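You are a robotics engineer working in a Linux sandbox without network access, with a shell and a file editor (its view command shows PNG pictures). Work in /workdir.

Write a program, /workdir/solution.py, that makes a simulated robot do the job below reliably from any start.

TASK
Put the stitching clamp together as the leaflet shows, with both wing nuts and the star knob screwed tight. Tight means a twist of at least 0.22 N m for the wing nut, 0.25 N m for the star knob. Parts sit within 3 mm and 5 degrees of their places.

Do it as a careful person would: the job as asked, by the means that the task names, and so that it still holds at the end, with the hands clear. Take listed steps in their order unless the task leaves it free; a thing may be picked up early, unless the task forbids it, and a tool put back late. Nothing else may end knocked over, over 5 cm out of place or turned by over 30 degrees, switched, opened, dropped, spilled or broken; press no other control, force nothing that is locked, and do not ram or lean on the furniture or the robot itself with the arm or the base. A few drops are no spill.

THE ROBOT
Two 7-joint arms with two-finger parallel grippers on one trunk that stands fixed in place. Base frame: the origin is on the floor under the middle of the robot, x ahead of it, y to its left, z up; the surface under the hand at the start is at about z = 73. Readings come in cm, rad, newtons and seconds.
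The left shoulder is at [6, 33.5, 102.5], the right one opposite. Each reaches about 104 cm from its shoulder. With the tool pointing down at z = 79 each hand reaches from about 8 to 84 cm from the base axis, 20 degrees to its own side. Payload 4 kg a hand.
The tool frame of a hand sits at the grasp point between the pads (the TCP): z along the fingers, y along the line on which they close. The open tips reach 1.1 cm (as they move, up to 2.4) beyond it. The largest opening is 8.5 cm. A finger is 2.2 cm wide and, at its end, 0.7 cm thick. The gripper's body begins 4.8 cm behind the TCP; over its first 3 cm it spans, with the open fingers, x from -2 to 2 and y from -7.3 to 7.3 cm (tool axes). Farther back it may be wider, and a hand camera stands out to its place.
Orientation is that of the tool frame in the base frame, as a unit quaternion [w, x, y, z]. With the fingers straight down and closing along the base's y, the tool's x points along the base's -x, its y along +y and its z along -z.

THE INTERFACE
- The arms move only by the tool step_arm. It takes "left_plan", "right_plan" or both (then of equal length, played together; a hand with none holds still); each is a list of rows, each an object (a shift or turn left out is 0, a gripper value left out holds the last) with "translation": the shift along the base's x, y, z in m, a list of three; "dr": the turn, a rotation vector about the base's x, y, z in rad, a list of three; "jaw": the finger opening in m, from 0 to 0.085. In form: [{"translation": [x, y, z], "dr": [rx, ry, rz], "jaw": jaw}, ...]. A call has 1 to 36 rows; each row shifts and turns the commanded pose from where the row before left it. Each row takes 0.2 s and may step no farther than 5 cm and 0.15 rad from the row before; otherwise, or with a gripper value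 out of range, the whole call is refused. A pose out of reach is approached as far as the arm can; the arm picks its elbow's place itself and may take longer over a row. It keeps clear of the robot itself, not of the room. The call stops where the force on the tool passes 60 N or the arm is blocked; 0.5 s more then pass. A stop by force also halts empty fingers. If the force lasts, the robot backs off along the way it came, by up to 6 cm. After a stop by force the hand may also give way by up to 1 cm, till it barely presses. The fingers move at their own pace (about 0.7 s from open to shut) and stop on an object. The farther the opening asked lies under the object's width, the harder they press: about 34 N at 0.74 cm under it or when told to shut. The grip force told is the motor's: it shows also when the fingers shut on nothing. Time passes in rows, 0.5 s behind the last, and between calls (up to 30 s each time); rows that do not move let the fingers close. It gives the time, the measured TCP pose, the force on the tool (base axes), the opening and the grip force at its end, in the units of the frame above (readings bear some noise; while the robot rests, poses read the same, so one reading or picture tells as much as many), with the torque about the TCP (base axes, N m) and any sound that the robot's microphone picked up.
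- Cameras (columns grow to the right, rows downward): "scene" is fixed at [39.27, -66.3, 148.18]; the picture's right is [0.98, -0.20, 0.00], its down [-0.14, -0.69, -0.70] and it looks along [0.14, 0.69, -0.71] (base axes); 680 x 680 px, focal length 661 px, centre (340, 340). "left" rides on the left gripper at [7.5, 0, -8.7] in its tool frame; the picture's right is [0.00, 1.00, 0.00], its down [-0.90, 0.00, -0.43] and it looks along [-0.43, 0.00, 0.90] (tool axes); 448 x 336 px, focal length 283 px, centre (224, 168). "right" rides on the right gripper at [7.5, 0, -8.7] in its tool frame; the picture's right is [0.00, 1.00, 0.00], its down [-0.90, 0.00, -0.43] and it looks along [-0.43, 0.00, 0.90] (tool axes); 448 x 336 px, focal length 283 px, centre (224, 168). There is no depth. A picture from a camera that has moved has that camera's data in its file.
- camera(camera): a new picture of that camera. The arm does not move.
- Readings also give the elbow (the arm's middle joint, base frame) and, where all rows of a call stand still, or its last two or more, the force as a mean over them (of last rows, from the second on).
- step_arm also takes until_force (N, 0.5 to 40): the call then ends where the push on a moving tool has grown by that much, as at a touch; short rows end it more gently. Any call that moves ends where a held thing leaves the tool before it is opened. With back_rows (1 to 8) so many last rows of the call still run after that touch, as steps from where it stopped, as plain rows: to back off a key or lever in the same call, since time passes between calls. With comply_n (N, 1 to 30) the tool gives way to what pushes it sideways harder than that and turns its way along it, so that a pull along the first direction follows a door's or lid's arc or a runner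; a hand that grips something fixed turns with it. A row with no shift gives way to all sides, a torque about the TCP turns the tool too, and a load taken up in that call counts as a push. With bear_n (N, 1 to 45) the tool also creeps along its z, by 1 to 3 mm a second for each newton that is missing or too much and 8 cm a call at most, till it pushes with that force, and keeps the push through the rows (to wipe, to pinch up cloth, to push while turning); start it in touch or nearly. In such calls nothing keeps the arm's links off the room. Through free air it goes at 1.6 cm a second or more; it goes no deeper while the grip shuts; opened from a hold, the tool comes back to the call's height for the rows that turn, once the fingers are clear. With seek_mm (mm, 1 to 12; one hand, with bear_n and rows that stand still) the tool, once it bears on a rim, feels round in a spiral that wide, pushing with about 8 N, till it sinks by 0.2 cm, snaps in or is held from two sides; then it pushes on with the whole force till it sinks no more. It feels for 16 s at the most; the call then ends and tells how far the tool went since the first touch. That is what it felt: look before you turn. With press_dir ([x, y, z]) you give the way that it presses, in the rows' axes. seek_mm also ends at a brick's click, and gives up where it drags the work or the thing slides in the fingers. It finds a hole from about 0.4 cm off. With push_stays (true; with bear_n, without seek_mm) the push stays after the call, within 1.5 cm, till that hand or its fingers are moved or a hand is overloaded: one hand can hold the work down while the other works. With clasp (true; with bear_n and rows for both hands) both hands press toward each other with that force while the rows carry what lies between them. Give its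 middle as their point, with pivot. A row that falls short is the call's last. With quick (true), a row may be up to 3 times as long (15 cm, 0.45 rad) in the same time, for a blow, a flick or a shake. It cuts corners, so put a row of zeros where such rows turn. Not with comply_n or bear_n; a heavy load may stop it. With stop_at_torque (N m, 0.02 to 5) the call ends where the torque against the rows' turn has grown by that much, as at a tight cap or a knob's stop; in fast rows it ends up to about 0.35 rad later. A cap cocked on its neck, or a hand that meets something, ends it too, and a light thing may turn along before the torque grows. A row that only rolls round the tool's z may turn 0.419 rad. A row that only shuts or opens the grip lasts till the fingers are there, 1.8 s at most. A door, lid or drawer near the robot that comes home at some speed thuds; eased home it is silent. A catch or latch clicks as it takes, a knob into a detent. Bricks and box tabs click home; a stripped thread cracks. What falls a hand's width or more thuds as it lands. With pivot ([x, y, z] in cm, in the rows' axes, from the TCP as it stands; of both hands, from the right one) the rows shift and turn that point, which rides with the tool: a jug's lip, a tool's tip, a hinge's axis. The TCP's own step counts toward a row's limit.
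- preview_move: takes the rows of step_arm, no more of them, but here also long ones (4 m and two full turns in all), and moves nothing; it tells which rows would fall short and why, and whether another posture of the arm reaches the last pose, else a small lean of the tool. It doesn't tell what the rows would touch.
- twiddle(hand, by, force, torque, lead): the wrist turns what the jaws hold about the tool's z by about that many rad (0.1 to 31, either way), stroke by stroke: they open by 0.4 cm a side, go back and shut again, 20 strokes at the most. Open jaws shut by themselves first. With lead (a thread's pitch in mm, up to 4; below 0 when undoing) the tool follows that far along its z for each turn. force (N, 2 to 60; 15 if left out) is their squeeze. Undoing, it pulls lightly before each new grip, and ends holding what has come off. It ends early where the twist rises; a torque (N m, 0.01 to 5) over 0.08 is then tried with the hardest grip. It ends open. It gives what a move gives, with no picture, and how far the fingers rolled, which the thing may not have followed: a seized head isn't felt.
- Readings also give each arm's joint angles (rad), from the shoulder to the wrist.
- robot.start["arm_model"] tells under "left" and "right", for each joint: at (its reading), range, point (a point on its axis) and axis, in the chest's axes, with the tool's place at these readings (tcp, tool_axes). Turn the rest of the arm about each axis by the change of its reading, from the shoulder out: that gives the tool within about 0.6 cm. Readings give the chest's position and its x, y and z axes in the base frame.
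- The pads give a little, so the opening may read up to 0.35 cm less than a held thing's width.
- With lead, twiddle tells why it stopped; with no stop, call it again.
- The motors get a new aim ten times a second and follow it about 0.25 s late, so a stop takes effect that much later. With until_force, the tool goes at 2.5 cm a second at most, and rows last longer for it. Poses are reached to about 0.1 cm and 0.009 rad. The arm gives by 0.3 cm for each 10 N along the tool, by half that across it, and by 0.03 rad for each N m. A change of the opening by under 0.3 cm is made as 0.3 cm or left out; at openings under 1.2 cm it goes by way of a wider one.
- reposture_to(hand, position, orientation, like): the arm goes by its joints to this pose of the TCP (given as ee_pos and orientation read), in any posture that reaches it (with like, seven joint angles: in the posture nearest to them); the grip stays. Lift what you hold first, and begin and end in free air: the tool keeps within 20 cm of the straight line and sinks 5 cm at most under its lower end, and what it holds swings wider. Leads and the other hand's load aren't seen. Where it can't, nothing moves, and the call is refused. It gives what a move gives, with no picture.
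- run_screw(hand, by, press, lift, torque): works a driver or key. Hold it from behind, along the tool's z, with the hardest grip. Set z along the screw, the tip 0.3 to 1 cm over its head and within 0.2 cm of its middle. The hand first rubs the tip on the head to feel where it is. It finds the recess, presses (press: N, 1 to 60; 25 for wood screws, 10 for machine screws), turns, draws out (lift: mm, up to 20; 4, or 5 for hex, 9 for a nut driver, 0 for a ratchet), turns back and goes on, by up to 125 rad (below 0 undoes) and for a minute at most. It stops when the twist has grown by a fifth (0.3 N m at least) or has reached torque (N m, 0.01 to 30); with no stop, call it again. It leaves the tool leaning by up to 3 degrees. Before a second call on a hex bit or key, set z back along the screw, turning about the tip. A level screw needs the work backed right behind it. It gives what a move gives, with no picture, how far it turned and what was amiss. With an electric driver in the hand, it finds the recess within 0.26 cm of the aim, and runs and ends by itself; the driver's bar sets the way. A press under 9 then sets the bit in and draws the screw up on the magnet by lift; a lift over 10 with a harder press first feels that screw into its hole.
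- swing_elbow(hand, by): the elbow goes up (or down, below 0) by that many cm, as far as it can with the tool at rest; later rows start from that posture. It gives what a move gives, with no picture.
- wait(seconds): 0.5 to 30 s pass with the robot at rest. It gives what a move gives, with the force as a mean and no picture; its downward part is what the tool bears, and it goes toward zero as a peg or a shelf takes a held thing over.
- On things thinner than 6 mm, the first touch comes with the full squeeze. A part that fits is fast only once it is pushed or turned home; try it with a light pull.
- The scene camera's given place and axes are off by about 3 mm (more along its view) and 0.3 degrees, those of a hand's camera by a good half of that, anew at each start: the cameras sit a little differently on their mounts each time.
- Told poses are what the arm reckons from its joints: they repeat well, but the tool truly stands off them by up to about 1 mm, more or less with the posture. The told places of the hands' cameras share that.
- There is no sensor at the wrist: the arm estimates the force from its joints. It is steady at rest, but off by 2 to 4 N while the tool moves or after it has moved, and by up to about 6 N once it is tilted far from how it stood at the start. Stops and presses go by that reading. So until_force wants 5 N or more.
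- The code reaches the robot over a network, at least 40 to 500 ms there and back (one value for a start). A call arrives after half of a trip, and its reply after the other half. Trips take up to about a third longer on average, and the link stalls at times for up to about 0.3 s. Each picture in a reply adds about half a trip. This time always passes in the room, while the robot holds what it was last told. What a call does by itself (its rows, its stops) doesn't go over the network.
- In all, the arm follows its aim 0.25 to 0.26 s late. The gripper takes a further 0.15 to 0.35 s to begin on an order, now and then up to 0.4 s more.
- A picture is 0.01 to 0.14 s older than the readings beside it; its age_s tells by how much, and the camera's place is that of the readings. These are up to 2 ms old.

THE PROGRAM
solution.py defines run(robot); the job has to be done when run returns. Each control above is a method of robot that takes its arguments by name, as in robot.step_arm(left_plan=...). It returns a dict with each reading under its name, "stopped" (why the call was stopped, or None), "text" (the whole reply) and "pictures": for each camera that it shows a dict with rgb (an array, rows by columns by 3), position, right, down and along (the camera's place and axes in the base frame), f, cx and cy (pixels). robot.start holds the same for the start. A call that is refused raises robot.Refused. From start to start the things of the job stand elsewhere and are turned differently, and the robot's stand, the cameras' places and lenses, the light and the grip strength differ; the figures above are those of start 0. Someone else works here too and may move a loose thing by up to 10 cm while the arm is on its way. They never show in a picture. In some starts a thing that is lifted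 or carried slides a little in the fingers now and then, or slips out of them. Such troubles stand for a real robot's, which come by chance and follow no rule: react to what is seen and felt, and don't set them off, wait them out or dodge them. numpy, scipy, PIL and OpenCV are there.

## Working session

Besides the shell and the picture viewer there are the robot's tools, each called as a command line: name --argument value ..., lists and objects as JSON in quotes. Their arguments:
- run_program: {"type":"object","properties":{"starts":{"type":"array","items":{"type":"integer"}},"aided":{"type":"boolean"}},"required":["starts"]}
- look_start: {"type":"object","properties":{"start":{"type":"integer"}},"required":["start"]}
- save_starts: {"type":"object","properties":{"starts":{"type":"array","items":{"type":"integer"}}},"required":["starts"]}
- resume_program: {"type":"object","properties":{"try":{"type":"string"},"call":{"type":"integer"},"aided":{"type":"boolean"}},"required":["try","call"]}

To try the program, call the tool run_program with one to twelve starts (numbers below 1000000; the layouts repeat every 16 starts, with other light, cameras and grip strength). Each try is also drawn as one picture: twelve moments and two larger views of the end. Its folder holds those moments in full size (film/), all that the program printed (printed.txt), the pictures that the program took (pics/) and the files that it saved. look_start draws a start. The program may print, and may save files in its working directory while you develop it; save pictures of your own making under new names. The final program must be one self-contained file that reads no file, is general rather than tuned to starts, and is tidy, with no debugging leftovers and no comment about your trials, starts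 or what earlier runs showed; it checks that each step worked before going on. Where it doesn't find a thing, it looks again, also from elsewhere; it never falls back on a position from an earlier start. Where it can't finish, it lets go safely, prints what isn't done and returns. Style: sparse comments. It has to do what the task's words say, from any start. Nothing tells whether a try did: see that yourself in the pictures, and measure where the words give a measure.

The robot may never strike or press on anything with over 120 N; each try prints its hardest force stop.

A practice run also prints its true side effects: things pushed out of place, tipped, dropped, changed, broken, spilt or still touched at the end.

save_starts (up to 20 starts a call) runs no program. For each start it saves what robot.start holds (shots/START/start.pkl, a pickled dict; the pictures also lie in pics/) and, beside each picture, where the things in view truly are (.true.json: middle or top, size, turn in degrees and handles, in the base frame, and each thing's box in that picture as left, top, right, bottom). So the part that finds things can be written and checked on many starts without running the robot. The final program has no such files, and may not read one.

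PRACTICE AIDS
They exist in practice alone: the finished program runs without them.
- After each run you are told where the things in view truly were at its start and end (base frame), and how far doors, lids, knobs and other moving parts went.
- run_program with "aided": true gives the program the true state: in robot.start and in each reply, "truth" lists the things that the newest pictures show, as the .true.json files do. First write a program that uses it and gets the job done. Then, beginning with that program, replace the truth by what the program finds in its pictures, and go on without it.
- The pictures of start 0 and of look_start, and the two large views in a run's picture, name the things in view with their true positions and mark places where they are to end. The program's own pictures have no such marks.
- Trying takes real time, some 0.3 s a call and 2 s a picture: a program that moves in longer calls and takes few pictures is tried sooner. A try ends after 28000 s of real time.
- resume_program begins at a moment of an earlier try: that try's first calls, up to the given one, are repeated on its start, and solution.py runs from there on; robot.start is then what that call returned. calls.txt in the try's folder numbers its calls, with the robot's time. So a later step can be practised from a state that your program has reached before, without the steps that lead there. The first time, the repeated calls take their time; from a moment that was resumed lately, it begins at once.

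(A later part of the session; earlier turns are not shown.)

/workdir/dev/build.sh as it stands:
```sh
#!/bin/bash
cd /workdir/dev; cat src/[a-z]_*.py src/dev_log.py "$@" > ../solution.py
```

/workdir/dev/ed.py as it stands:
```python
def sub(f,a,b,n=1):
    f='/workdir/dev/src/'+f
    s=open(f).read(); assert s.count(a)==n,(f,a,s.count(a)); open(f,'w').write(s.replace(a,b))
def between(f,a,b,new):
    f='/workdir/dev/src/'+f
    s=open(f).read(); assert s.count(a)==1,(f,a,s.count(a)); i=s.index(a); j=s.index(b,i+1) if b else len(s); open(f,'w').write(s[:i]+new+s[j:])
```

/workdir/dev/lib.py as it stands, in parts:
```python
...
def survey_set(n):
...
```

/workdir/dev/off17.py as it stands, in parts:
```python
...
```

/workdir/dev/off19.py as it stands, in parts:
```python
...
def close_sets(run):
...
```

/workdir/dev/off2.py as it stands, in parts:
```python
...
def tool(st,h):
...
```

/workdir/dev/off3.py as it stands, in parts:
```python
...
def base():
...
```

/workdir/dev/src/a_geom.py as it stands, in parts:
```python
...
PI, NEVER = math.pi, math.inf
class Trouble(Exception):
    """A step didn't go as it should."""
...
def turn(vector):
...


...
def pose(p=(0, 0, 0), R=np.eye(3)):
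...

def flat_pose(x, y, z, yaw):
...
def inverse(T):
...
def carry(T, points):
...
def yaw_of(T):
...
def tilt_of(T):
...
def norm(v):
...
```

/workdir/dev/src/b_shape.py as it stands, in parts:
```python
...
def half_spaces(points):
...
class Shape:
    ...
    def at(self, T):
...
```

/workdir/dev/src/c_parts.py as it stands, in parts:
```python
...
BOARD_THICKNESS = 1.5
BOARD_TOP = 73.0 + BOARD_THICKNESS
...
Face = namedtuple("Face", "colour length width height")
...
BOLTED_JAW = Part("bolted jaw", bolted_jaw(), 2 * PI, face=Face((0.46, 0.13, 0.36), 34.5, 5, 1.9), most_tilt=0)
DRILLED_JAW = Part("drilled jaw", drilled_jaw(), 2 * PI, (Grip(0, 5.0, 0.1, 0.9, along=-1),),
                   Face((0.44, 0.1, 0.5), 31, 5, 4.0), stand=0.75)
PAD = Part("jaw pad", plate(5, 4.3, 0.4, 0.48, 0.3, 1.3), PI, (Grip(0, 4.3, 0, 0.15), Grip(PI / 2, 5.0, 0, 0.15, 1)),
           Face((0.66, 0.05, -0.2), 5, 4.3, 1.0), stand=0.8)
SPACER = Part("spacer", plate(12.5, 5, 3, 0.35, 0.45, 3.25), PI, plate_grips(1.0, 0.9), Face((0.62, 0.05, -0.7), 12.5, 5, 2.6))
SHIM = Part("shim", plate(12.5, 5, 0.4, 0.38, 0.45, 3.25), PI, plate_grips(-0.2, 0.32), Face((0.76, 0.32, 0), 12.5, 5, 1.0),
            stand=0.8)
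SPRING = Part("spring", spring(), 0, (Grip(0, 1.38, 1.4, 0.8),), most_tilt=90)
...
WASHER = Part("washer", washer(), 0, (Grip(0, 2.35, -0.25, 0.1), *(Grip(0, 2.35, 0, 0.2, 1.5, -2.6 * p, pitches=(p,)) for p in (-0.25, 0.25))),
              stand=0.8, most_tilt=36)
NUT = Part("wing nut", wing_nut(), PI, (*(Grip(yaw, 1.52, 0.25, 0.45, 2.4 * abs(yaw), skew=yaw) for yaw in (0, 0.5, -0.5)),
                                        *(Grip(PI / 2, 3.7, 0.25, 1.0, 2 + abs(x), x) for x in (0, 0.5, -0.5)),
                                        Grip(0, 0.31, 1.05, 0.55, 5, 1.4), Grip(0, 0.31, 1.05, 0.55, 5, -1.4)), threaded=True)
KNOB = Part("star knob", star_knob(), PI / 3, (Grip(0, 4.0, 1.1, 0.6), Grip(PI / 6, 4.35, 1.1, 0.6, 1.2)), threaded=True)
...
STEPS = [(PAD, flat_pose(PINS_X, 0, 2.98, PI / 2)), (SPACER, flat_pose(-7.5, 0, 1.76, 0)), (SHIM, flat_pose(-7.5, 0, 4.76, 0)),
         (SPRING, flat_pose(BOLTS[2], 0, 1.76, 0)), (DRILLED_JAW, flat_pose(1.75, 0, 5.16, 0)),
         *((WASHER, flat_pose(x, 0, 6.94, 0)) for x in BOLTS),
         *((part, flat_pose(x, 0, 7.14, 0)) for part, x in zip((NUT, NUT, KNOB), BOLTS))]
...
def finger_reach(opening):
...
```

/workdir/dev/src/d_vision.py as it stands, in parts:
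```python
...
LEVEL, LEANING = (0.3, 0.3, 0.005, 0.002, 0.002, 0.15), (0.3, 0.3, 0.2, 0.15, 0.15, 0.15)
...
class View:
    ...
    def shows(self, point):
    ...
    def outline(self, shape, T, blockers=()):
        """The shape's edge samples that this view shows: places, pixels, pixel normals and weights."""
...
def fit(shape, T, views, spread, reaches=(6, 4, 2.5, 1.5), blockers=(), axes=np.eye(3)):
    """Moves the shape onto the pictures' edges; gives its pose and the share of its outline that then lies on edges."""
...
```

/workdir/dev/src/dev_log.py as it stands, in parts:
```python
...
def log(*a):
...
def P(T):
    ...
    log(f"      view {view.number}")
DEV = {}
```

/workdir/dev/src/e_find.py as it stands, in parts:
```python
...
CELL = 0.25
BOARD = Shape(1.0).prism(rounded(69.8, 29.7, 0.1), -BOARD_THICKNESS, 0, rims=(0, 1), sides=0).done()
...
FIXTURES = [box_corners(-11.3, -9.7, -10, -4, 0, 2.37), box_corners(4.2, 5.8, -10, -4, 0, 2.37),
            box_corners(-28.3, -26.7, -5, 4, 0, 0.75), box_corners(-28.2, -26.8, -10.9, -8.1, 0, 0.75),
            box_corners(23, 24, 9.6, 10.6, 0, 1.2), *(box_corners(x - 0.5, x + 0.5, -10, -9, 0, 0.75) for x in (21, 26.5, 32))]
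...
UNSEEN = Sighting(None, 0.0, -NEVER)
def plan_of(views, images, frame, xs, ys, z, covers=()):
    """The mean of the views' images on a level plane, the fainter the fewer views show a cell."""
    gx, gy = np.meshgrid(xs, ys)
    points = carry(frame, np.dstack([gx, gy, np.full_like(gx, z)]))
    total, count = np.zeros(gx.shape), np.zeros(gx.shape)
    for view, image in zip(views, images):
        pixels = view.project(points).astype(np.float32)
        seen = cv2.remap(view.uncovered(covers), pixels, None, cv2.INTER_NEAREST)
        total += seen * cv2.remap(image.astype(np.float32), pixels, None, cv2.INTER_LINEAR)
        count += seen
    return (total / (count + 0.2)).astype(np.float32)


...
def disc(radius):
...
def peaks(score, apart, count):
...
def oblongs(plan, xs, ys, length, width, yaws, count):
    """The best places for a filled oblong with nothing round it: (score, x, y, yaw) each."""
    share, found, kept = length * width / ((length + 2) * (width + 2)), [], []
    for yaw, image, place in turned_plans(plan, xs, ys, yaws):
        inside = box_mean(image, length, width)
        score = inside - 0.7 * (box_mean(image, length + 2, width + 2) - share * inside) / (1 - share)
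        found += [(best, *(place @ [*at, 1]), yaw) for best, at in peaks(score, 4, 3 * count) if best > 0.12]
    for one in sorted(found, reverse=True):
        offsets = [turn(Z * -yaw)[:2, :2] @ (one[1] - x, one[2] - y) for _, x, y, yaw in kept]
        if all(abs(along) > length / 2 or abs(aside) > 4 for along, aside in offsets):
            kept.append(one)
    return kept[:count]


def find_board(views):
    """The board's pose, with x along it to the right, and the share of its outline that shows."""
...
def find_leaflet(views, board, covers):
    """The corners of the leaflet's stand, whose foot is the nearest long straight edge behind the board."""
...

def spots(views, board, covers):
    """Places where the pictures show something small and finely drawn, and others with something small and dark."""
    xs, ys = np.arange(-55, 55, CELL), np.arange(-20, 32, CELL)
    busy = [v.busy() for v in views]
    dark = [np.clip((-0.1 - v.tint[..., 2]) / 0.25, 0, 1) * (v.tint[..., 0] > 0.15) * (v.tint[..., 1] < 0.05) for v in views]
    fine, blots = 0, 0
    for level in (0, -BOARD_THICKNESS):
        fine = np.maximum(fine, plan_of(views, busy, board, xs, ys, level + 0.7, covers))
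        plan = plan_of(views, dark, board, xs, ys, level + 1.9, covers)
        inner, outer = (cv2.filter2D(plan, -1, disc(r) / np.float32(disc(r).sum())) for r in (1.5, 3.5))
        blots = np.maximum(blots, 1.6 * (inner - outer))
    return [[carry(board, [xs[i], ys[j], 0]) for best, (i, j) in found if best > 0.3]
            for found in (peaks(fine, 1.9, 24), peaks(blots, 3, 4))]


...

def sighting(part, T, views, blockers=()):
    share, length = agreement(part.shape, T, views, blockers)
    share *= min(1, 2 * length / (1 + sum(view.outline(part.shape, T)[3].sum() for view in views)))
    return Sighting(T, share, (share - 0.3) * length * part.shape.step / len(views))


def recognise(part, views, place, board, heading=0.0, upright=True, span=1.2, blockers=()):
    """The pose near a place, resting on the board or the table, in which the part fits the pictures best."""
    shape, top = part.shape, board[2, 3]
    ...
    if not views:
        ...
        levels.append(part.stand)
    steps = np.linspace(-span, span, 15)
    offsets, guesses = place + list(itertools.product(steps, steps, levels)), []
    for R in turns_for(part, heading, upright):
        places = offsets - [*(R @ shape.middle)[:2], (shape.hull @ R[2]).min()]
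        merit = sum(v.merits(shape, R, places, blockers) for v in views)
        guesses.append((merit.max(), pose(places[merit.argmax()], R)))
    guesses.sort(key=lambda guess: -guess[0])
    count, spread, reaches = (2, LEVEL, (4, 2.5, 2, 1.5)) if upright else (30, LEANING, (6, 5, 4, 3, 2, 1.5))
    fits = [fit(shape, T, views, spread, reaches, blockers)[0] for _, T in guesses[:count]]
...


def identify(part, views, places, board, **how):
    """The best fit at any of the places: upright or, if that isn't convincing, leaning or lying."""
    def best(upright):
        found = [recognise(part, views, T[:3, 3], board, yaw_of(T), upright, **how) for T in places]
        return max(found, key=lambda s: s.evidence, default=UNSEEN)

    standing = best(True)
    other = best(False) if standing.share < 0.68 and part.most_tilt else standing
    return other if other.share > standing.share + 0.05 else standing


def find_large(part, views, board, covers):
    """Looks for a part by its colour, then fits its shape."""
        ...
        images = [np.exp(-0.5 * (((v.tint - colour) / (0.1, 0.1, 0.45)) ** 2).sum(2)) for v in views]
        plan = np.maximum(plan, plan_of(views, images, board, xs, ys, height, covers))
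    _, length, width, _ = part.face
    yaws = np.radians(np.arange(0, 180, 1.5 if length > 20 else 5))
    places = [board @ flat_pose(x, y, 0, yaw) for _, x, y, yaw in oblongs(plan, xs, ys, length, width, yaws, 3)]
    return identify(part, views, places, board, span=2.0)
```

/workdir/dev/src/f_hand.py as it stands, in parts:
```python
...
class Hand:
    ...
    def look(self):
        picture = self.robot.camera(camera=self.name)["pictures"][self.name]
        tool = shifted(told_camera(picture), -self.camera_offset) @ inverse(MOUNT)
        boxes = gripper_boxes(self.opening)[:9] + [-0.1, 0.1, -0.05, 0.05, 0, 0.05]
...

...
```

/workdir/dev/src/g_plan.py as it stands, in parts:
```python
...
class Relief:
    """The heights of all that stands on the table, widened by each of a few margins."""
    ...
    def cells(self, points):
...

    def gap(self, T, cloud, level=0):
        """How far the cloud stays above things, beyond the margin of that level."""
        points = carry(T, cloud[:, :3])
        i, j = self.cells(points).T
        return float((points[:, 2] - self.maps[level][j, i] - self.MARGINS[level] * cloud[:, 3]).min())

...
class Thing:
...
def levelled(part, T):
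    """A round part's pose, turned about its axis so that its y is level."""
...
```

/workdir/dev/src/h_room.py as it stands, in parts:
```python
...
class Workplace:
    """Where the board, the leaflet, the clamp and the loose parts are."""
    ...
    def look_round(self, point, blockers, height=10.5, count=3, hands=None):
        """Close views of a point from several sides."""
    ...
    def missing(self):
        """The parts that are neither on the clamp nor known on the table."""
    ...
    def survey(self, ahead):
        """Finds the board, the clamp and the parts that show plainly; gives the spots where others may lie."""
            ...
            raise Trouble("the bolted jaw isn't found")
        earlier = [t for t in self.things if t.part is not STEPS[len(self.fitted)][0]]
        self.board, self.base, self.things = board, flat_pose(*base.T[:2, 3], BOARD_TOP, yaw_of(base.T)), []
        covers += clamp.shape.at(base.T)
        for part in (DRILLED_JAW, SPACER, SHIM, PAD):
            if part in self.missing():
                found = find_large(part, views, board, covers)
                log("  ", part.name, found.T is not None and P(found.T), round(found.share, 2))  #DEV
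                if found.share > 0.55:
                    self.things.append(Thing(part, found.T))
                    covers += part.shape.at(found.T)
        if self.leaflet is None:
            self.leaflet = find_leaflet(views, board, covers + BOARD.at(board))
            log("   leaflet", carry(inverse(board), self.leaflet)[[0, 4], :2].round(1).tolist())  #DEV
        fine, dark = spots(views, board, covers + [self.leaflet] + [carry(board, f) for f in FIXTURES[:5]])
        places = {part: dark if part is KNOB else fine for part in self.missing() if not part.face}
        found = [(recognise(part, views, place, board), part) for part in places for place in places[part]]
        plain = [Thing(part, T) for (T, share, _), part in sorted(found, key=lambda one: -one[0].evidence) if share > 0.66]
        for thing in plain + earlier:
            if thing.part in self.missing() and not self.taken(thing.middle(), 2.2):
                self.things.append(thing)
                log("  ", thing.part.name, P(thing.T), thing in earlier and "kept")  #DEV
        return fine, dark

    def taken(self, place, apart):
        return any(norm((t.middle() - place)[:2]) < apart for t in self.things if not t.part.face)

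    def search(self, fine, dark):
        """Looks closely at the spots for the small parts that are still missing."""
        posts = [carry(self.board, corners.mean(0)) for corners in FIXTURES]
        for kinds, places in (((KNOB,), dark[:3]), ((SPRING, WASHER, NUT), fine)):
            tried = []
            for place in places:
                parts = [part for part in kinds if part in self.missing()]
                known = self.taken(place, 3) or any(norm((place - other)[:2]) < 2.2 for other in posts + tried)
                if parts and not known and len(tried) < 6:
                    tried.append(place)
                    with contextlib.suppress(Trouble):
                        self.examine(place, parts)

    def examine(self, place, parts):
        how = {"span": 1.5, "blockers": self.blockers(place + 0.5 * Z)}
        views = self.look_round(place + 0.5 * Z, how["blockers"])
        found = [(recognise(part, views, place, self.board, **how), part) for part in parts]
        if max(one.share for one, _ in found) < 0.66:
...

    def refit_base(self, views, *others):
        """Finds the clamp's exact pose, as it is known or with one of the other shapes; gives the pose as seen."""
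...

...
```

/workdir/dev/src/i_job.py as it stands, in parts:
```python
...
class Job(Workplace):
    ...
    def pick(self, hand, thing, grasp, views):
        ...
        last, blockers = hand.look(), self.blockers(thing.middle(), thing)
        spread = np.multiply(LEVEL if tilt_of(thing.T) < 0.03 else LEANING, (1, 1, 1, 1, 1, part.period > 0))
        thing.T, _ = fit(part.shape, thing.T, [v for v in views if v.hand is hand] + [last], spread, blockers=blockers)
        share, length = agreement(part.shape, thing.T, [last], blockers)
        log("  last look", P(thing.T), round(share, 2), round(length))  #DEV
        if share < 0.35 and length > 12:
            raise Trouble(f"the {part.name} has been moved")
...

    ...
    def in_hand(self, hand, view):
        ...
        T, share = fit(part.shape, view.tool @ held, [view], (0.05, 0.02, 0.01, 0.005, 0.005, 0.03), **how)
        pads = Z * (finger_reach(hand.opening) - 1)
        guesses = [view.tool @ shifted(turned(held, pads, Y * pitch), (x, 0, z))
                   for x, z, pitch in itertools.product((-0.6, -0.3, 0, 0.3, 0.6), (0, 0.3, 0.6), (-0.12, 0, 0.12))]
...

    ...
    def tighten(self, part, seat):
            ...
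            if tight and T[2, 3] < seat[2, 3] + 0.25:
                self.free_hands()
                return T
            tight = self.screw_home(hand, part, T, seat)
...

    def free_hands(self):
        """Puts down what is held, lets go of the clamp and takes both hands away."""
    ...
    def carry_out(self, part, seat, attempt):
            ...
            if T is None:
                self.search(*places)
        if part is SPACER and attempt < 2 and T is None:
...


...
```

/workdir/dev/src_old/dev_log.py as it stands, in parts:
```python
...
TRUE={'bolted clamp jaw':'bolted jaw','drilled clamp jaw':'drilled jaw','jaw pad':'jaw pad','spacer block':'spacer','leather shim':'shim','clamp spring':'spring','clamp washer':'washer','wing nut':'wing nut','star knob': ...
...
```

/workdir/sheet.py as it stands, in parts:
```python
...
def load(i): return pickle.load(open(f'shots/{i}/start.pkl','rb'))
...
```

```bash
cd /workdir/dev; export OMP_NUM_THREADS=1 OPENBLAS_NUM_THREADS=1; python3 - <<'E'
from ed import *
between('e_find.py','def spots(views, board, covers):','def sighting(','''def spots(views, frame, xs, ys, levels, covers):
    """Places where the pictures show something small and finely drawn, and others with something small and dark."""
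    busy = [v.busy() for v in views]
    dark = [np.clip((-0.1 - v.tint[..., 2]) / 0.25, 0, 1) * (v.tint[..., 0] > 0.15) * (v.tint[..., 1] < 0.05) for v in views]
    fine, blots = 0, 0
    for level in levels:
        fine = np.maximum(fine, plan_of(views, busy, frame, xs, ys, level + 0.7, covers))
        plan = plan_of(views, dark, frame, xs, ys, level + 1.9, covers)
        inner, outer = (cv2.filter2D(plan, -1, disc(r) / np.float32(disc(r).sum())) for r in (1.5, 3.5))
        blots = np.maximum(blots, 1.6 * (inner - outer))
    heights = np.broadcast_to(levels[0], fine.shape)
    return [[carry(frame, [xs[i], ys[j], heights[j, i]]) for best, (i, j) in found if best > 0.3]
            for found in (peaks(fine, 1.9, 24), peaks(blots, 3, 4))]


def turns_for(part, heading, level):
    """The turns in which the part lies on level ground, or else the ones in which it may lean."""
    if part.face and part is not PAD:
        yaws = [heading + a + b for a in np.arange(0, part.period, PI) for b in (-0.06, 0, 0.06)]
        pitches, rolls = ((0,), (0,)) if level else (np.arange(-3, 4) * 0.14, np.arange(-7, 8) * PI / 14)
        return [turn(Z * y) @ turn(Y * p) @ turn(X * r) for y in yaws for p in pitches for r in rolls]
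    if level:
        lying = [turn(Z * a) @ turn(Y * PI / 2) for a in np.arange(0, PI, 0.13) if part is SPRING]
        return [turn(Z * a) for a in np.arange(0, part.period + 1e-3, 0.13)] + lying
    leans = [turn(tilt * np.array([math.cos(a), math.sin(a), 0]))
             for tilt in np.radians(np.arange(18, part.most_tilt + 1, 18))
             for a in np.linspace(0, 2 * PI, 1 + int(19 * math.sin(tilt)), endpoint=False)]
    return [lean @ turn(Z * a) for lean in leans for a in np.arange(0, part.period + 1e-3, 0.35)]


def freedom(part, T):
    """How a fit may move a part from this pose."""
    level = tilt_of(T) < 0.03 or part is SPRING and abs(tilt_of(T) - PI / 2) < 0.03
    return LEVEL if level else LEANING


''')
sub('e_find.py','''    points = carry(frame, np.dstack([gx, gy, np.full_like(gx, z)]))''','''    points = carry(frame, np.dstack([gx, gy, np.broadcast_to(z, gx.shape)]))''')
sub('e_find.py','''on a level plane, the fainter''','''at the given heights, the fainter''')
between('e_find.py','def recognise(','    steps = np.linspace(-span','''def recognise(part, views, place, board, heading=0.0, level=True, span=1.2, blockers=()):
    """The pose near a place, resting on the board, the table or the place's height, that fits the pictures best."""
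    shape, height = part.shape, place[2] - board[2, 3]
    views = sorted((v for v in views if v.shows(place)), key=lambda v: norm(v.camera[:3, 3] - place))[:4]
    if not views:
        return UNSEEN
    outside = (np.abs(carry(inverse(board), place)[:2]) - (35, 15)).max()
    overhang = span if level else norm(np.ptp(shape.hull, axis=0)) / 2
    heights = [0] * bool(outside < span) + [-BOARD_THICKNESS] * bool(outside > -overhang) + [height] * bool(height > 1)
    if part.stand and level and outside < 0:
        heights.append(part.stand)
''')
sub('e_find.py','''    offsets, guesses = place + list(itertools.product(steps, steps, levels)), []
    for R in turns_for(part, heading, upright):
        places = offsets - [*(R @ shape.middle)[:2], (shape.hull @ R[2]).min()]
''','''    offsets, guesses = place - Z * height + list(itertools.product(steps, steps, heights)), []
    for R in turns_for(part, heading, level):
        places = offsets - [*(R @ shape.middle)[:2], (shape.hull @ R[2]).min()]
''')
sub('e_find.py','(2, LEVEL, (4, 2.5, 2, 1.5)) if upright else','(3, LEVEL, (4, 2.5, 2, 1.5)) if level else')
sub('e_find.py','''    share *= min(1, 2 * length / (1 + sum(view.outline(part.shape, T)[3].sum() for view in views)))
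''','''    share *= min(1, 2 * length / (1 + sum(view.outline(part.shape, T)[3].sum() for view in views)))
    share -= 0.05 * (freedom(part, T) is LEANING)
''')
between('e_find.py','def identify(','def find_large','''def identify(part, views, places, board, **how):
    """The best fit at any of the places: on level ground or, if that isn't convincing, leaning."""
    def best(level):
        found = [recognise(part, views, T[:3, 3], board, yaw_of(T), level, **how) for T in places]
        return max(found, key=lambda s: s.evidence, default=UNSEEN)

    plain = best(True)
    return max(plain, best(False), key=lambda s: s.share) if plain.share < 0.68 and part.most_tilt else plain


''')
sub('e_find.py','def find_large(part, views, board, covers):','def find_large(part, views, board, covers, above=0.0):')
sub('e_find.py','xs, ys, height, covers))','xs, ys, above + height, covers))')
sub('e_find.py','board @ flat_pose(x, y, 0, yaw) for _, x, y, yaw in oblongs(plan','board @ flat_pose(x, y, above, yaw) for _, x, y, yaw in oblongs(plan')
sub('c_parts.py','''           Face((0.66, 0.05, -0.2), 5, 4.3, 1.0), stand=0.8)''','''           Face((0.66, 0.05, -0.2), 5, 4.3, 1.0), stand=0.8, most_tilt=90)''')

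between('h_room.py','''        covers += clamp.shape.at(base.T)
''','''    def refit_base(''','''        for part in (DRILLED_JAW, SPACER, SHIM, PAD):
            if part in self.missing():
                found = find_large(part, views, board, covers + clamp.shape.at(base.T))
                for above in (1.8, 3.2, 5.0, 8.0):
                    if found.share < 0.62 and clamp is self.clamp:
                        found = max(found, find_large(part, views, board, covers, above), key=lambda s: s.share)
                log("  ", part.name, found.T is not None and P(found.T), round(found.share, 2))  #DEV
                if found.share > 0.5:
                    self.things.append(Thing(part, found.T))
                    covers += part.shape.at(found.T)
        if self.leaflet is None:
            self.leaflet = find_leaflet(views, board, covers + clamp.shape.at(base.T) + BOARD.at(board))
            log("   leaflet", carry(inverse(board), self.leaflet)[[0, 4], :2].round(1).tolist())  #DEV
        fine, dark = self.spots(views, covers + [self.leaflet], clamp)
        places = {part: dark if part is KNOB else fine for part in self.missing() if not part.face}
        found = [(recognise(part, views, place, board), part) for part in places for place in places[part]]
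        self.add_things([Thing(part, s.T) for s, part in sorted(found, key=lambda one: -one[0].evidence) if s.share > 0.66] + earlier)
        return fine, dark

    def spots(self, views, covers, clamp):
        """The finely drawn and the dark spots round the clamp and on it."""
        bodies = clamp.shape.at(self.base)
        wide = [np.ptp(piece[:, 1]) > 4 for piece in clamp.shape.pieces]
        stands = [carry(self.board, corners) for corners in FIXTURES[:5]]
        xs, ys = np.arange(-55, 55, CELL), np.arange(-20, 32, CELL)
        fine, dark = spots(views, self.board, xs, ys, (0, -BOARD_THICKNESS), covers + bodies + stands)
        if self.fitted:
            xs, ys = np.arange(-17, 17, CELL), np.arange(-2, 2.1, CELL)
            grid = carry(self.base, [(x, y, 0) for y in ys for x in xs])
            tops = Relief(itertools.compress(bodies, wide)).heights(grid).reshape(len(ys), -1) - BOARD_TOP
            more = spots(views, self.base, xs, ys, (tops,), covers + [b for b, w in zip(bodies, wide) if not w])
            fine, dark = fine + more[0][:3], dark[:2] + more[1][:1]
        return fine, dark

    def add_things(self, things):
        for thing in things:
            if thing.part in self.missing() and not self.taken(thing.middle(), 2.2):
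                self.things.append(thing)
                log("  ", thing.part.name, P(thing.T))  #DEV

    def taken(self, place, apart):
        return any(norm(t.middle() - place - Z * 0.7) < apart for t in self.things if not t.part.face)

    def search(self, fine, dark, near):
        """Looks closely at the spots for the small parts that are still missing, first round the given place."""
        posts, doubtful = [carry(self.board, corners.mean(0)) for corners in FIXTURES], []
        for kinds, places in (((KNOB,), dark[:3]), ((SPRING, WASHER, NUT), fine)):
            tried = []
            for place in sorted(places, key=lambda p: near is not None and norm((p - near)[:2]) > 14):
                parts = [part for part in kinds if part in self.missing()]
                known = self.taken(place, 3) or any(norm(place - other) < 2.2 for other in posts + tried)
                if parts and not known and len(tried) < 7:
                    tried.append(place)
                    with contextlib.suppress(Trouble):
                        doubtful.append(self.examine(place, parts))
                        self.add_things([thing for share, thing in doubtful[-1:] if share > 0.62])
        self.add_things([thing for share, thing in sorted(doubtful, key=lambda one: -one[0]) if share > 0.46])

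    def examine(self, place, parts):
        """The likeliest of the parts at a place, and how well it fits."""
        how = {"span": 1.8, "blockers": self.blockers(place + 0.5 * Z)}
        views = self.look_round(place + 0.5 * Z, how["blockers"])
        found = [(recognise(part, views, place, self.board, **how), part) for part in parts]
        if max(one.share for one, _ in found) < 0.66:
            found = [(identify(part, views, [pose(place)], self.board, **how), part) for part in parts]
        log("   examine", place.round(1), [(p.name, f.T is not None and P(f.T), round(f.share, 2), round(f.evidence, 1)) for f, p in found])  #DEV
        best, part = max(found, key=lambda one: one[0].share + 0.01 * one[0].evidence - 0.1 * (one[1] is WASHER))
        return best.share - 0.1 * (part is WASHER), Thing(part, best.T)

    def inspect(self, thing):
        """Finds a loose part's exact pose from close by; gives the views."""
        part, middle = thing.part, thing.middle()
        blockers = self.blockers(middle, thing)
        views = self.look_round(middle, blockers, 10 + 0.2 * np.ptp(part.shape.hull[:, 0]))
        found = sighting(part, fit(part.shape, thing.T, views, freedom(part, thing.T), blockers=blockers)[0], views, blockers)
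        log("  inspect", part.name, P(found.T), round(found.share, 2))  #DEV
        if found.share < 0.68:
            foot = pose([*middle[:2], carry(thing.T, part.shape.hull)[:, 2].min()], thing.T[:3, :3])
            found = max(found, identify(part, views, [foot], self.board, span=2.0, blockers=blockers), key=lambda s: s.share)
            log("  identify", part.name, P(found.T), round(found.share, 2))  #DEV
        if found.share < 0.45:
            raise Trouble(f"the {part.name} isn't where it was")
        thing.T = levelled(part, found.T)
        return views

''')
sub('g_plan.py','''    def gap(self, T, cloud, level=0):''','''    def heights(self, points, level=0):
        i, j = self.cells(points).T
        return self.maps[level][j, i]

    def gap(self, T, cloud, level=0):''')
sub('g_plan.py','''        i, j = self.cells(points).T
        return float((points[:, 2] - self.maps[level][j, i] - self.MARGINS''','''        return float((points[:, 2] - self.heights(points, level) - self.MARGINS''')
sub('i_job.py','''        spread = np.multiply(LEVEL if tilt_of(thing.T) < 0.03 else LEANING, (1, 1, 1, 1, 1, part.period > 0))
''','''        spread = np.multiply(freedom(part, thing.T), (1, 1, 1, 1, 1, part.period > 0 or tilt_of(thing.T) > 0.1))
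''')
sub('i_job.py','if share < 0.35 and length > 12:','if share < 0.3 and length > 12:')
sub('i_job.py','''        pads = Z * (finger_reach(hand.opening) - 1)
''','''        log_truth(hand, view.tool @ held, T, share)  #DEV
        if not part.face:
            return inverse(view.tool) @ T
        pads = Z * (finger_reach(hand.opening) - 1)
''')
sub('i_job.py','self.search(*places)','self.search(*places, lost_at)')
sub('i_job.py','''            self.free_hands()
            places = self.survey(''','''            lost_at = next((hand.tool[:3, 3] for hand in self.hands if attempt and not hand.parked), None)
            self.free_hands()
            places = self.survey(''')
sub('f_hand.py','''        picture = self.robot.camera(camera=self.name)["pictures"][self.name]
''','''        self.last = self.robot.camera(camera=self.name)  #DEV
        picture = self.last["pictures"][self.name]  #DEV
        #FINAL picture = self.robot.camera(camera=self.name)["pictures"][self.name]
''')
sub('dev_log.py','DEV = {}','''TRUE={'drilled clamp jaw':'drilled jaw','jaw pad':'jaw pad','spacer block':'spacer','leather shim':'shim','clamp spring':'spring','clamp washer':'washer','wing nut':'wing nut','star knob':'star knob'}
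def log_truth(h, believed, T, share):
    part = h.load.part; mid = carry(believed, part.shape.middle)
    c = [np.array(t["centre"]) for t in h.last.get("truth", []) if TRUE.get(t["name"]) == part.name and "centre" in t]
    c = min(c, key=lambda p: norm(p - mid), default=None)
    log("  inhand", part.name, "fit", ((carry(T, part.shape.middle) - mid) @ h.tool[:3, :3]).round(2), round(share, 2), "true", c is not None and ((c - mid) @ h.tool[:3, :3]).round(2))
DEV = {}''')
E
cat > off20.py <<'E'
from off19 import *
for run in sys.argv[1:]:
    for s,place,board,V in close_sets(run):
        bl=[half_spaces(b) for b in BOARD.at(board)]; t=time.time()
        print(run,s[:60],[(p.name[:6],f.T is not None and P(f.T),round(f.share,2),round(f.evidence,1)) for p in (SPRING,NUT,WASHER) for f in [identify(p,V,[pose(place)],board,span=1.8,blockers=bl)]],round(time.time()-t))
E
python3 off20.py 015_start10 015_start5 > /tmp/a.txt & python3 off20.py 015_start12 015_start6 015_start2 > /tmp/b.txt; wait; cat /tmp/a.txt /tmp/b.txt | sed 's/np.float64//g'; ls off*.py; head -40 off11.py
```

```text
015_start10 examine [ 39.4 -12.9  74.5] [('spring', '[39.19 -15.67 72.78 [('spring', '[42.35 -12.59 73.68 y-173.6 t90.0]', 0.53, 3.2), ('wing n', '[40.96 -12.63 73.00 y166.9 t0.0]', 0.4, 1.4), ('washer', '[39.63 -12.89 73.27 y-3.6 t37.9]', 0.37, 0.7)] 8
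015_start10 examine [70.8 -4.9 74.5] [('spring', '[70.70 -5.53 74.45 y-0 [('spring', '[70.52 -5.09 73.00 y-1.1 t0.0]', 0.43, 1.7), ('wing n', '[70.62 -5.06 74.51 y65.1 t0.0]', 0.74, 6.1), ('washer', '[70.53 -5.47 75.18 y-2.3 t38.6]', 0.35, 0.5)] 2
015_start10 examine [ 42.6 -13.1  74.5] [('spring', '[39.68 -12.88 73.23 [('spring', '[38.95 -12.83 73.80 y-81.2 t89.2]', 0.58, 4.1), ('wing n', '[40.89 -12.61 73.00 y4.3 t0.0]', 0.44, 1.9), ('washer', '[41.22 -12.60 74.50 y0.0 t0.0]', 0.37, 0.7)] 7
015_start10 examine [66.4 35.1 74.5] [('spring', '[63.79 34.30 73.70 y-1 [('spring', '[63.48 34.59 73.68 y-30.4 t90.0]', (0.37), (0.4)), ('wing n', '[65.17 34.24 73.32 y19.6 t22.5]', 0.42, 1.0), ('washer', '[67.53 34.92 73.81 y3.1 t36.5]', 0.35, 0.4)] 7
015_start5 examine [ 61.7 -10.   74.5] [('spring', '[61.01 -9.90 74.45  [('spring', '[61.01 -9.90 74.50 y2.5 t0.0]', 0.69, 6.9), ('wing n', '[61.13 -9.11 75.66 y128.9 t65.9]', 0.47, 2.1), ('washer', '[61.17 -10.34 75.42 y-0.1 t45.0]', 0.43, 1.3)] 5
015_start5 examine [31.1 -6.6 74.5] [('wing nut', '[31.88 -6.44 73.29 y [('spring', '[31.02 -6.43 73.27 y-0.0 t17.3]', 0.43, 2.1), ('wing n', '[31.88 -6.44 73.29 y29.4 t32.6]', 0.72, 5.6), ('washer', '[31.92 -6.50 73.00 y-0.1 t0.0]', 0.41, 1.0)] 7
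015_start12 examine [ 36.1 -28.   74.5] [('star knob', '[36.77 -27.15 73 [('spring', '[38.29 -24.94 73.55 y-6.0 t41.6]', 0.34, 0.6), ('wing n', '[36.59 -26.58 73.72 y89.6 t81.4]', 0.43, 1.0), ('washer', '[37.56 -26.30 75.18 y-0.1 t31.2]', 0.32, 0.2)] 8
015_start12 inspect spring [39.83 -15.36 74.45 y-1.8 t0.0] 0.75 [('spring', '[39.83 -15.37 74.50 y-0.2 t0.0]', 0.75, 8.1), ('wing n', '[39.36 -16.05 75.48 y126.8 t60.9]', 0.5, 2.4), ('washer', '[39.69 -15.15 75.27 y10.2 t34.6]', 0.43, 1.4)] 6
015_start6 examine [25.   4.2 74.5] [('wing nut', '[25.55 4.36 74.26 y1 [('spring', '[23.81 5.22 72.98 y1.5 t22.0]', 0.36, 0.9), ('wing n', '[25.54 4.36 74.26 y115.0 t122.5]', 0.52, 2.9), ('washer', '[24.77 3.49 73.25 y1.8 t22.3]', 0.33, 0.4)] 7
015_start6 inspect spring [37.72 -22.43 74.45 y1.7 t0.1] 0.8 [('spring', '[37.73 -22.43 74.50 y0.4 t0.0]', 0.66, 6.3), ('wing n', '[36.57 -22.50 75.94 y72.6 t75.8]', 0.45, 1.7), ('washer', '[38.21 -22.34 75.47 y2.6 t39.5]', 0.39, 0.9)] 7
015_start2 inspect spring [47.76 -22.78 74.45 y-1.0 t0.0] 0.67 [('spring', '[47.77 -22.80 74.62 y-3.8 t0.7]', 0.67, 6.7), ('wing n', '[47.44 -22.19 75.50 y81.7 t56.7]', 0.44, 1.7), ('washer', '[47.85 -22.75 75.11 y1.1 t42.5]', 0.38, 0.8)] 7
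off1.py
off10.py
off11.py
off12.py
off13.py
off14.py
off15.py
off16.py
off17.py
off18.py
off19.py
off2.py
off20.py
off3.py
off4.py
off5.py
off6.py
off7.py
off8.py
off9.py
off_fit.py
from lib import *
import time
cv2.setNumThreads(1)
rng=np.random.default_rng(0)
for n in map(int,sys.argv[1:]):
    V,tags,things,meta=survey_set(n); b=things['board'][0]
    B=flat_pose(*b['centre'][:2],74.5,math.radians(b['yaw']))
    B,_=fit(BOARD,B,V[:8],[1,1,0,0,0,.03])
    for k in ('spring','wing nut','star knob'):
        for t in things[k]:
            vs=[v for v,g in zip(V,tags) if isinstance(g,tuple) and math.dist(g[1:],t['centre'][:2])<.1]
            xy=np.array(t['centre'][:2])+rng.normal(0,.3,2); t0=time.time()
            s=f"{n} {k[-4:]} T{t['tilt']:3d} |"
            for kk in SPIN:
                for up in (True,False):
                    if not up and (t['tilt']<3 and n%4): continue
                    T,sh,ev=recognise(kk,vs,xy,B,0,up)
                    if T is None: continue
                    s+=f" {kk[-4:]}{'' if up else '~'} {sh:.2f}/{ev:.1f}"
                    if kk==k: s+=f"(e{norm(carry(T,SHAPES[k].middle)[:2]-t['centre'][:2]):.2f}"+('' if up else f" T{math.degrees(tilt_of(T)):.0f}")+")"
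            print(s,f'{time.time()-t0:.1f}s',flush=True)
```

```bash
cd /workdir/dev; export OMP_NUM_THREADS=1 OPENBLAS_NUM_THREADS=1; cat > off21.py <<'E'
from lib import *
import time
def log(*a): pass
import lib; lib.log=log
cv2.setNumThreads(1)
for n in map(int,sys.argv[1:]):
    V,tags,things,meta=survey_set(n); t0=time.time()
    w=Workplace.__new__(Workplace); w.leaflet=w.base=w.holder=None; w.things=[]; w.fitted=[]; w.clamp=BOLTED_JAW; w.overview=lambda a:V[:8]
    fine,dark=w.survey(0); s=''
    for t in w.things:
        e=min(math.dist(t.middle()[:2],u['centre'][:2]) for u in things[t.part.name])
        if e>0.35: s+=f' {t.part.name} off {e:.1f}'
    miss=[(p.name,[min([round(math.dist(f[:2],u['centre'][:2]),1) for f in (dark if p is KNOB else fine)]+[99]) for u in things[p.name]]) for p in w.missing()]
    print(n,round(math.dist(w.base[:2,3],things['bolted jaw'][0]['centre'][:2]),2),s,miss,len(fine),f'{time.time()-t0:.0f}s',flush=True)
E
python3 off21.py 16 17 18 19 20 21 22 23 > /tmp/a.txt 2>&1 & python3 off21.py 24 25 26 27 28 29 30 31 > /tmp/b.txt 2>&1; wait; cat /tmp/a.txt /tmp/b.txt
cat > p1.py <<'E'
DEV["turn"] = 6.0
E
./build.sh p1.py
```

```text
16 0.05  [('spring', [0.7])] 21 10s
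17 0.11  [('star knob', [0.3])] 17 9s
18 0.05  [] 24 11s
19 0.12  [('spring', [0.2])] 16 11s
20 0.05  [] 24 11s
21 0.08  [('spring', [0.4]), ('wing nut', [0.3, 0.2])] 18 10s
22 0.08  drilled jaw off 13.1 [('spring', [0.2]), ('wing nut', [0.7, 0.1])] 24 35s
23 0.06  [] 24 11s
24 0.03  [('spring', [0.4])] 14 8s
25 0.16  [('spring', [0.6]), ('wing nut', [0.4, 0.1])] 24 10s
26 0.07  [] 24 12s
27 0.09  [('spring', [0.5])] 20 10s
28 0.18  [('star knob', [0.2])] 24 11s
29 0.05  [('star knob', [0.1])] 24 10s
30 0.08  [] 19 9s
31 0.08  [('spring', [0.4])] 24 11s
```

```bash
cd /workdir/dev; export OMP_NUM_THREADS=1 OPENBLAS_NUM_THREADS=1; cat > off22.py <<'E'
from lib import *
V,tags,things,meta=survey_set(22); V=V[:8]
board,_=find_board(V); b=find_large(BOLTED_JAW,V,board,[]); print(P(b.T),b.share,things['drilled jaw'])
for a in (0,1.8,3.2,5,8):
    f=find_large(DRILLED_JAW,V,board,BOLTED_JAW.shape.at(b.T) if a==0 else [],a); print(a,P(f.T),f[1:])
for n in range(16,32):
    V,tags,things,meta=survey_set(n); V=V[:8]; board,_=find_board(V)
    print(n,[round(recognise(SPRING,V,np.array([*things['spring'][0]['centre'][:2],74.5]),board).share,2)],end=' ')
E
python3 off22.py
```

```text
[46.48 10.38 74.50 y-90.0 t0.1] 0.7362181534717379 [{'name': 'drilled clamp jaw', 'centre': [35.5, 10.6, 77.0], 'size': [31.0, 5.0, 3.4], 'yaw': -90.0, 'tilt': 0, 'foot_top_z': [75.2, 78.7]}]
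0 [35.53 2.76 76.87 y-89.8 t0.1] (0.33206867221884584, 0.7275218635861198)
1.8 [45.38 19.30 78.80 y89.5 t99.0] (0.6811197908620602, 5.5994494572141775)
3.2 [46.72 5.11 74.93 y89.7 t9.6] (0.3938692885197754, 2.237349518312213)
5 [45.72 4.69 76.88 y92.6 t98.9] (0.40022052355682364, 2.046597193794601)
8 [24.67 45.01 75.48 y-90.1 t67.5] (0.6074361131851516, 6.229487461271692)
16 [0.61] 17 [0.67] 18 [0.73] 19 [0.63] 20 [0.69] 21 [0.61] 22 [0.6] 23 [0.72] 24 [0.53] 25 [0.57] 26 [0.73] 27 [0.65] 28 [0.7] 29 [0.72] 30 [0.7] 31 [0.59] 
```

```bash
cd /workdir/dev; export OMP_NUM_THREADS=1 OPENBLAS_NUM_THREADS=1; python3 - <<'E'
from ed import *
between('e_find.py','''        found += [(best, *(place @ [*at, 1]), yaw) for best, at in peaks(score, 4, 3 * count)''','''    return kept[:count]''','''        found += [(best, *(place @ [*at, 1]), yaw) for best, at in peaks(score, 4, 2 * count) if best > 0.12]
    for one in sorted(found, reverse=True):
        gaps = [math.dist(one[1:3], other[1:3]) for other in kept]
        rivals = sum(abs(math.cos(yaw) * (one[2] - y) - math.sin(yaw) * (one[1] - x)) < 3 for _, x, y, yaw in kept)
        if min(gaps, default=NEVER) > 4 and rivals < 3:
            kept.append(one)
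''')
sub('e_find.py','length, width, yaws, 3)]','length, width, yaws, 6 if length > 20 else 3)]')
sub('e_find.py','''        return [turn(Z * y) @ turn(Y * p) @ turn(X * r) for y in yaws for p in pitches for r in rolls]''',
'''        return [turn(Z * y) @ turn(Y * p) @ turn(X * r) for y in yaws for p in pitches for r in rolls
                if abs(math.degrees(r)) < part.most_tilt + 1]''')
sub('c_parts.py','31, 5, 4.0), stand=0.75)','31, 5, 4.0), stand=0.75, most_tilt=30)')
sub('h_room.py','''                    if found.share < 0.62 and clamp is self.clamp:''','''                    if found.share < 0.62 and clamp is self.clamp and part is due:''')
sub('h_room.py','''        earlier = [t for t in self.things if t.part is not STEPS[len(self.fitted)][0]]
''','''        due = STEPS[len(self.fitted)][0]
        earlier = [t for t in self.things if t.part is not due]
''')
E
python3 off21.py 16 17 18 19 20 21 22 23 > /tmp/a.txt 2>&1 & python3 off21.py 24 25 26 27 28 29 30 31 > /tmp/b.txt 2>&1; wait; cat /tmp/a.txt /tmp/b.txt;  python3 off17.py 015_start12 | cut -c1-150;./build.sh p1.py
```

```text
16 0.05  [('spring', [0.7])] 21 11s
17 0.11  [('star knob', [0.3])] 17 10s
18 0.05  [] 24 11s
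19 0.12  [('spring', [0.2])] 16 12s
20 0.05  [] 24 12s
21 0.08  [('spring', [0.4]), ('wing nut', [0.3, 0.2])] 18 10s
22 0.08  [('spring', [0.2]), ('wing nut', [0.7, 0.1])] 24 23s
23 0.06  [] 24 13s
24 0.03  [('spring', [0.4])] 14 9s
25 0.16  [('spring', [0.6]), ('wing nut', [0.4, 0.1])] 24 11s
26 0.07  [] 24 15s
27 0.09  [('spring', [0.5])] 20 10s
28 0.18  [('star knob', [0.2])] 24 12s
29 0.05  [('star knob', [0.1])] 24 11s
30 0.08  [] 19 11s
31 0.08  [('spring', [0.4])] 24 12s
015_start12 STEP jaw pad 0 8 base [64.32 -10.37 74.50 y93.6 t0.2] 0.78 -> [64.32 -10.37 74.50 y93.6 t0.2] 0.78 2.0
015_start12 STEP spring 1 8 base [45.44 -2.77 74.50 y90.4 t0.4] 0.42 -> [64.36 -10.32 74.50 y93.7 t0.2] 0.77 3.9
015_start12 STEP spring 2 8 base [45.52 -6.18 76.89 y-87.9 t6.1] 0.39 -> [64.34 -10.33 74.50 y93.6 t0.1] 0.76 3.8
015_start12 STEP spring 3 8 base [45.49 -2.68 74.50 y-89.6 t0.2] 0.42 -> [64.37 -10.33 74.50 y93.6 t0.1] 0.79 3.8
015_start12 STEP spring 4 8 base [45.06 -2.72 74.50 y-89.7 t0.0] 0.32 -> [64.36 -10.33 74.50 y93.7 t0.2] 0.77 3.9
015_start12 STEP spring 5 8 base [45.47 -6.07 76.98 y-89.8 t3.4] 0.5 -> [64.35 -10.33 74.50 y93.7 t0.2] 0.79 3.9
```

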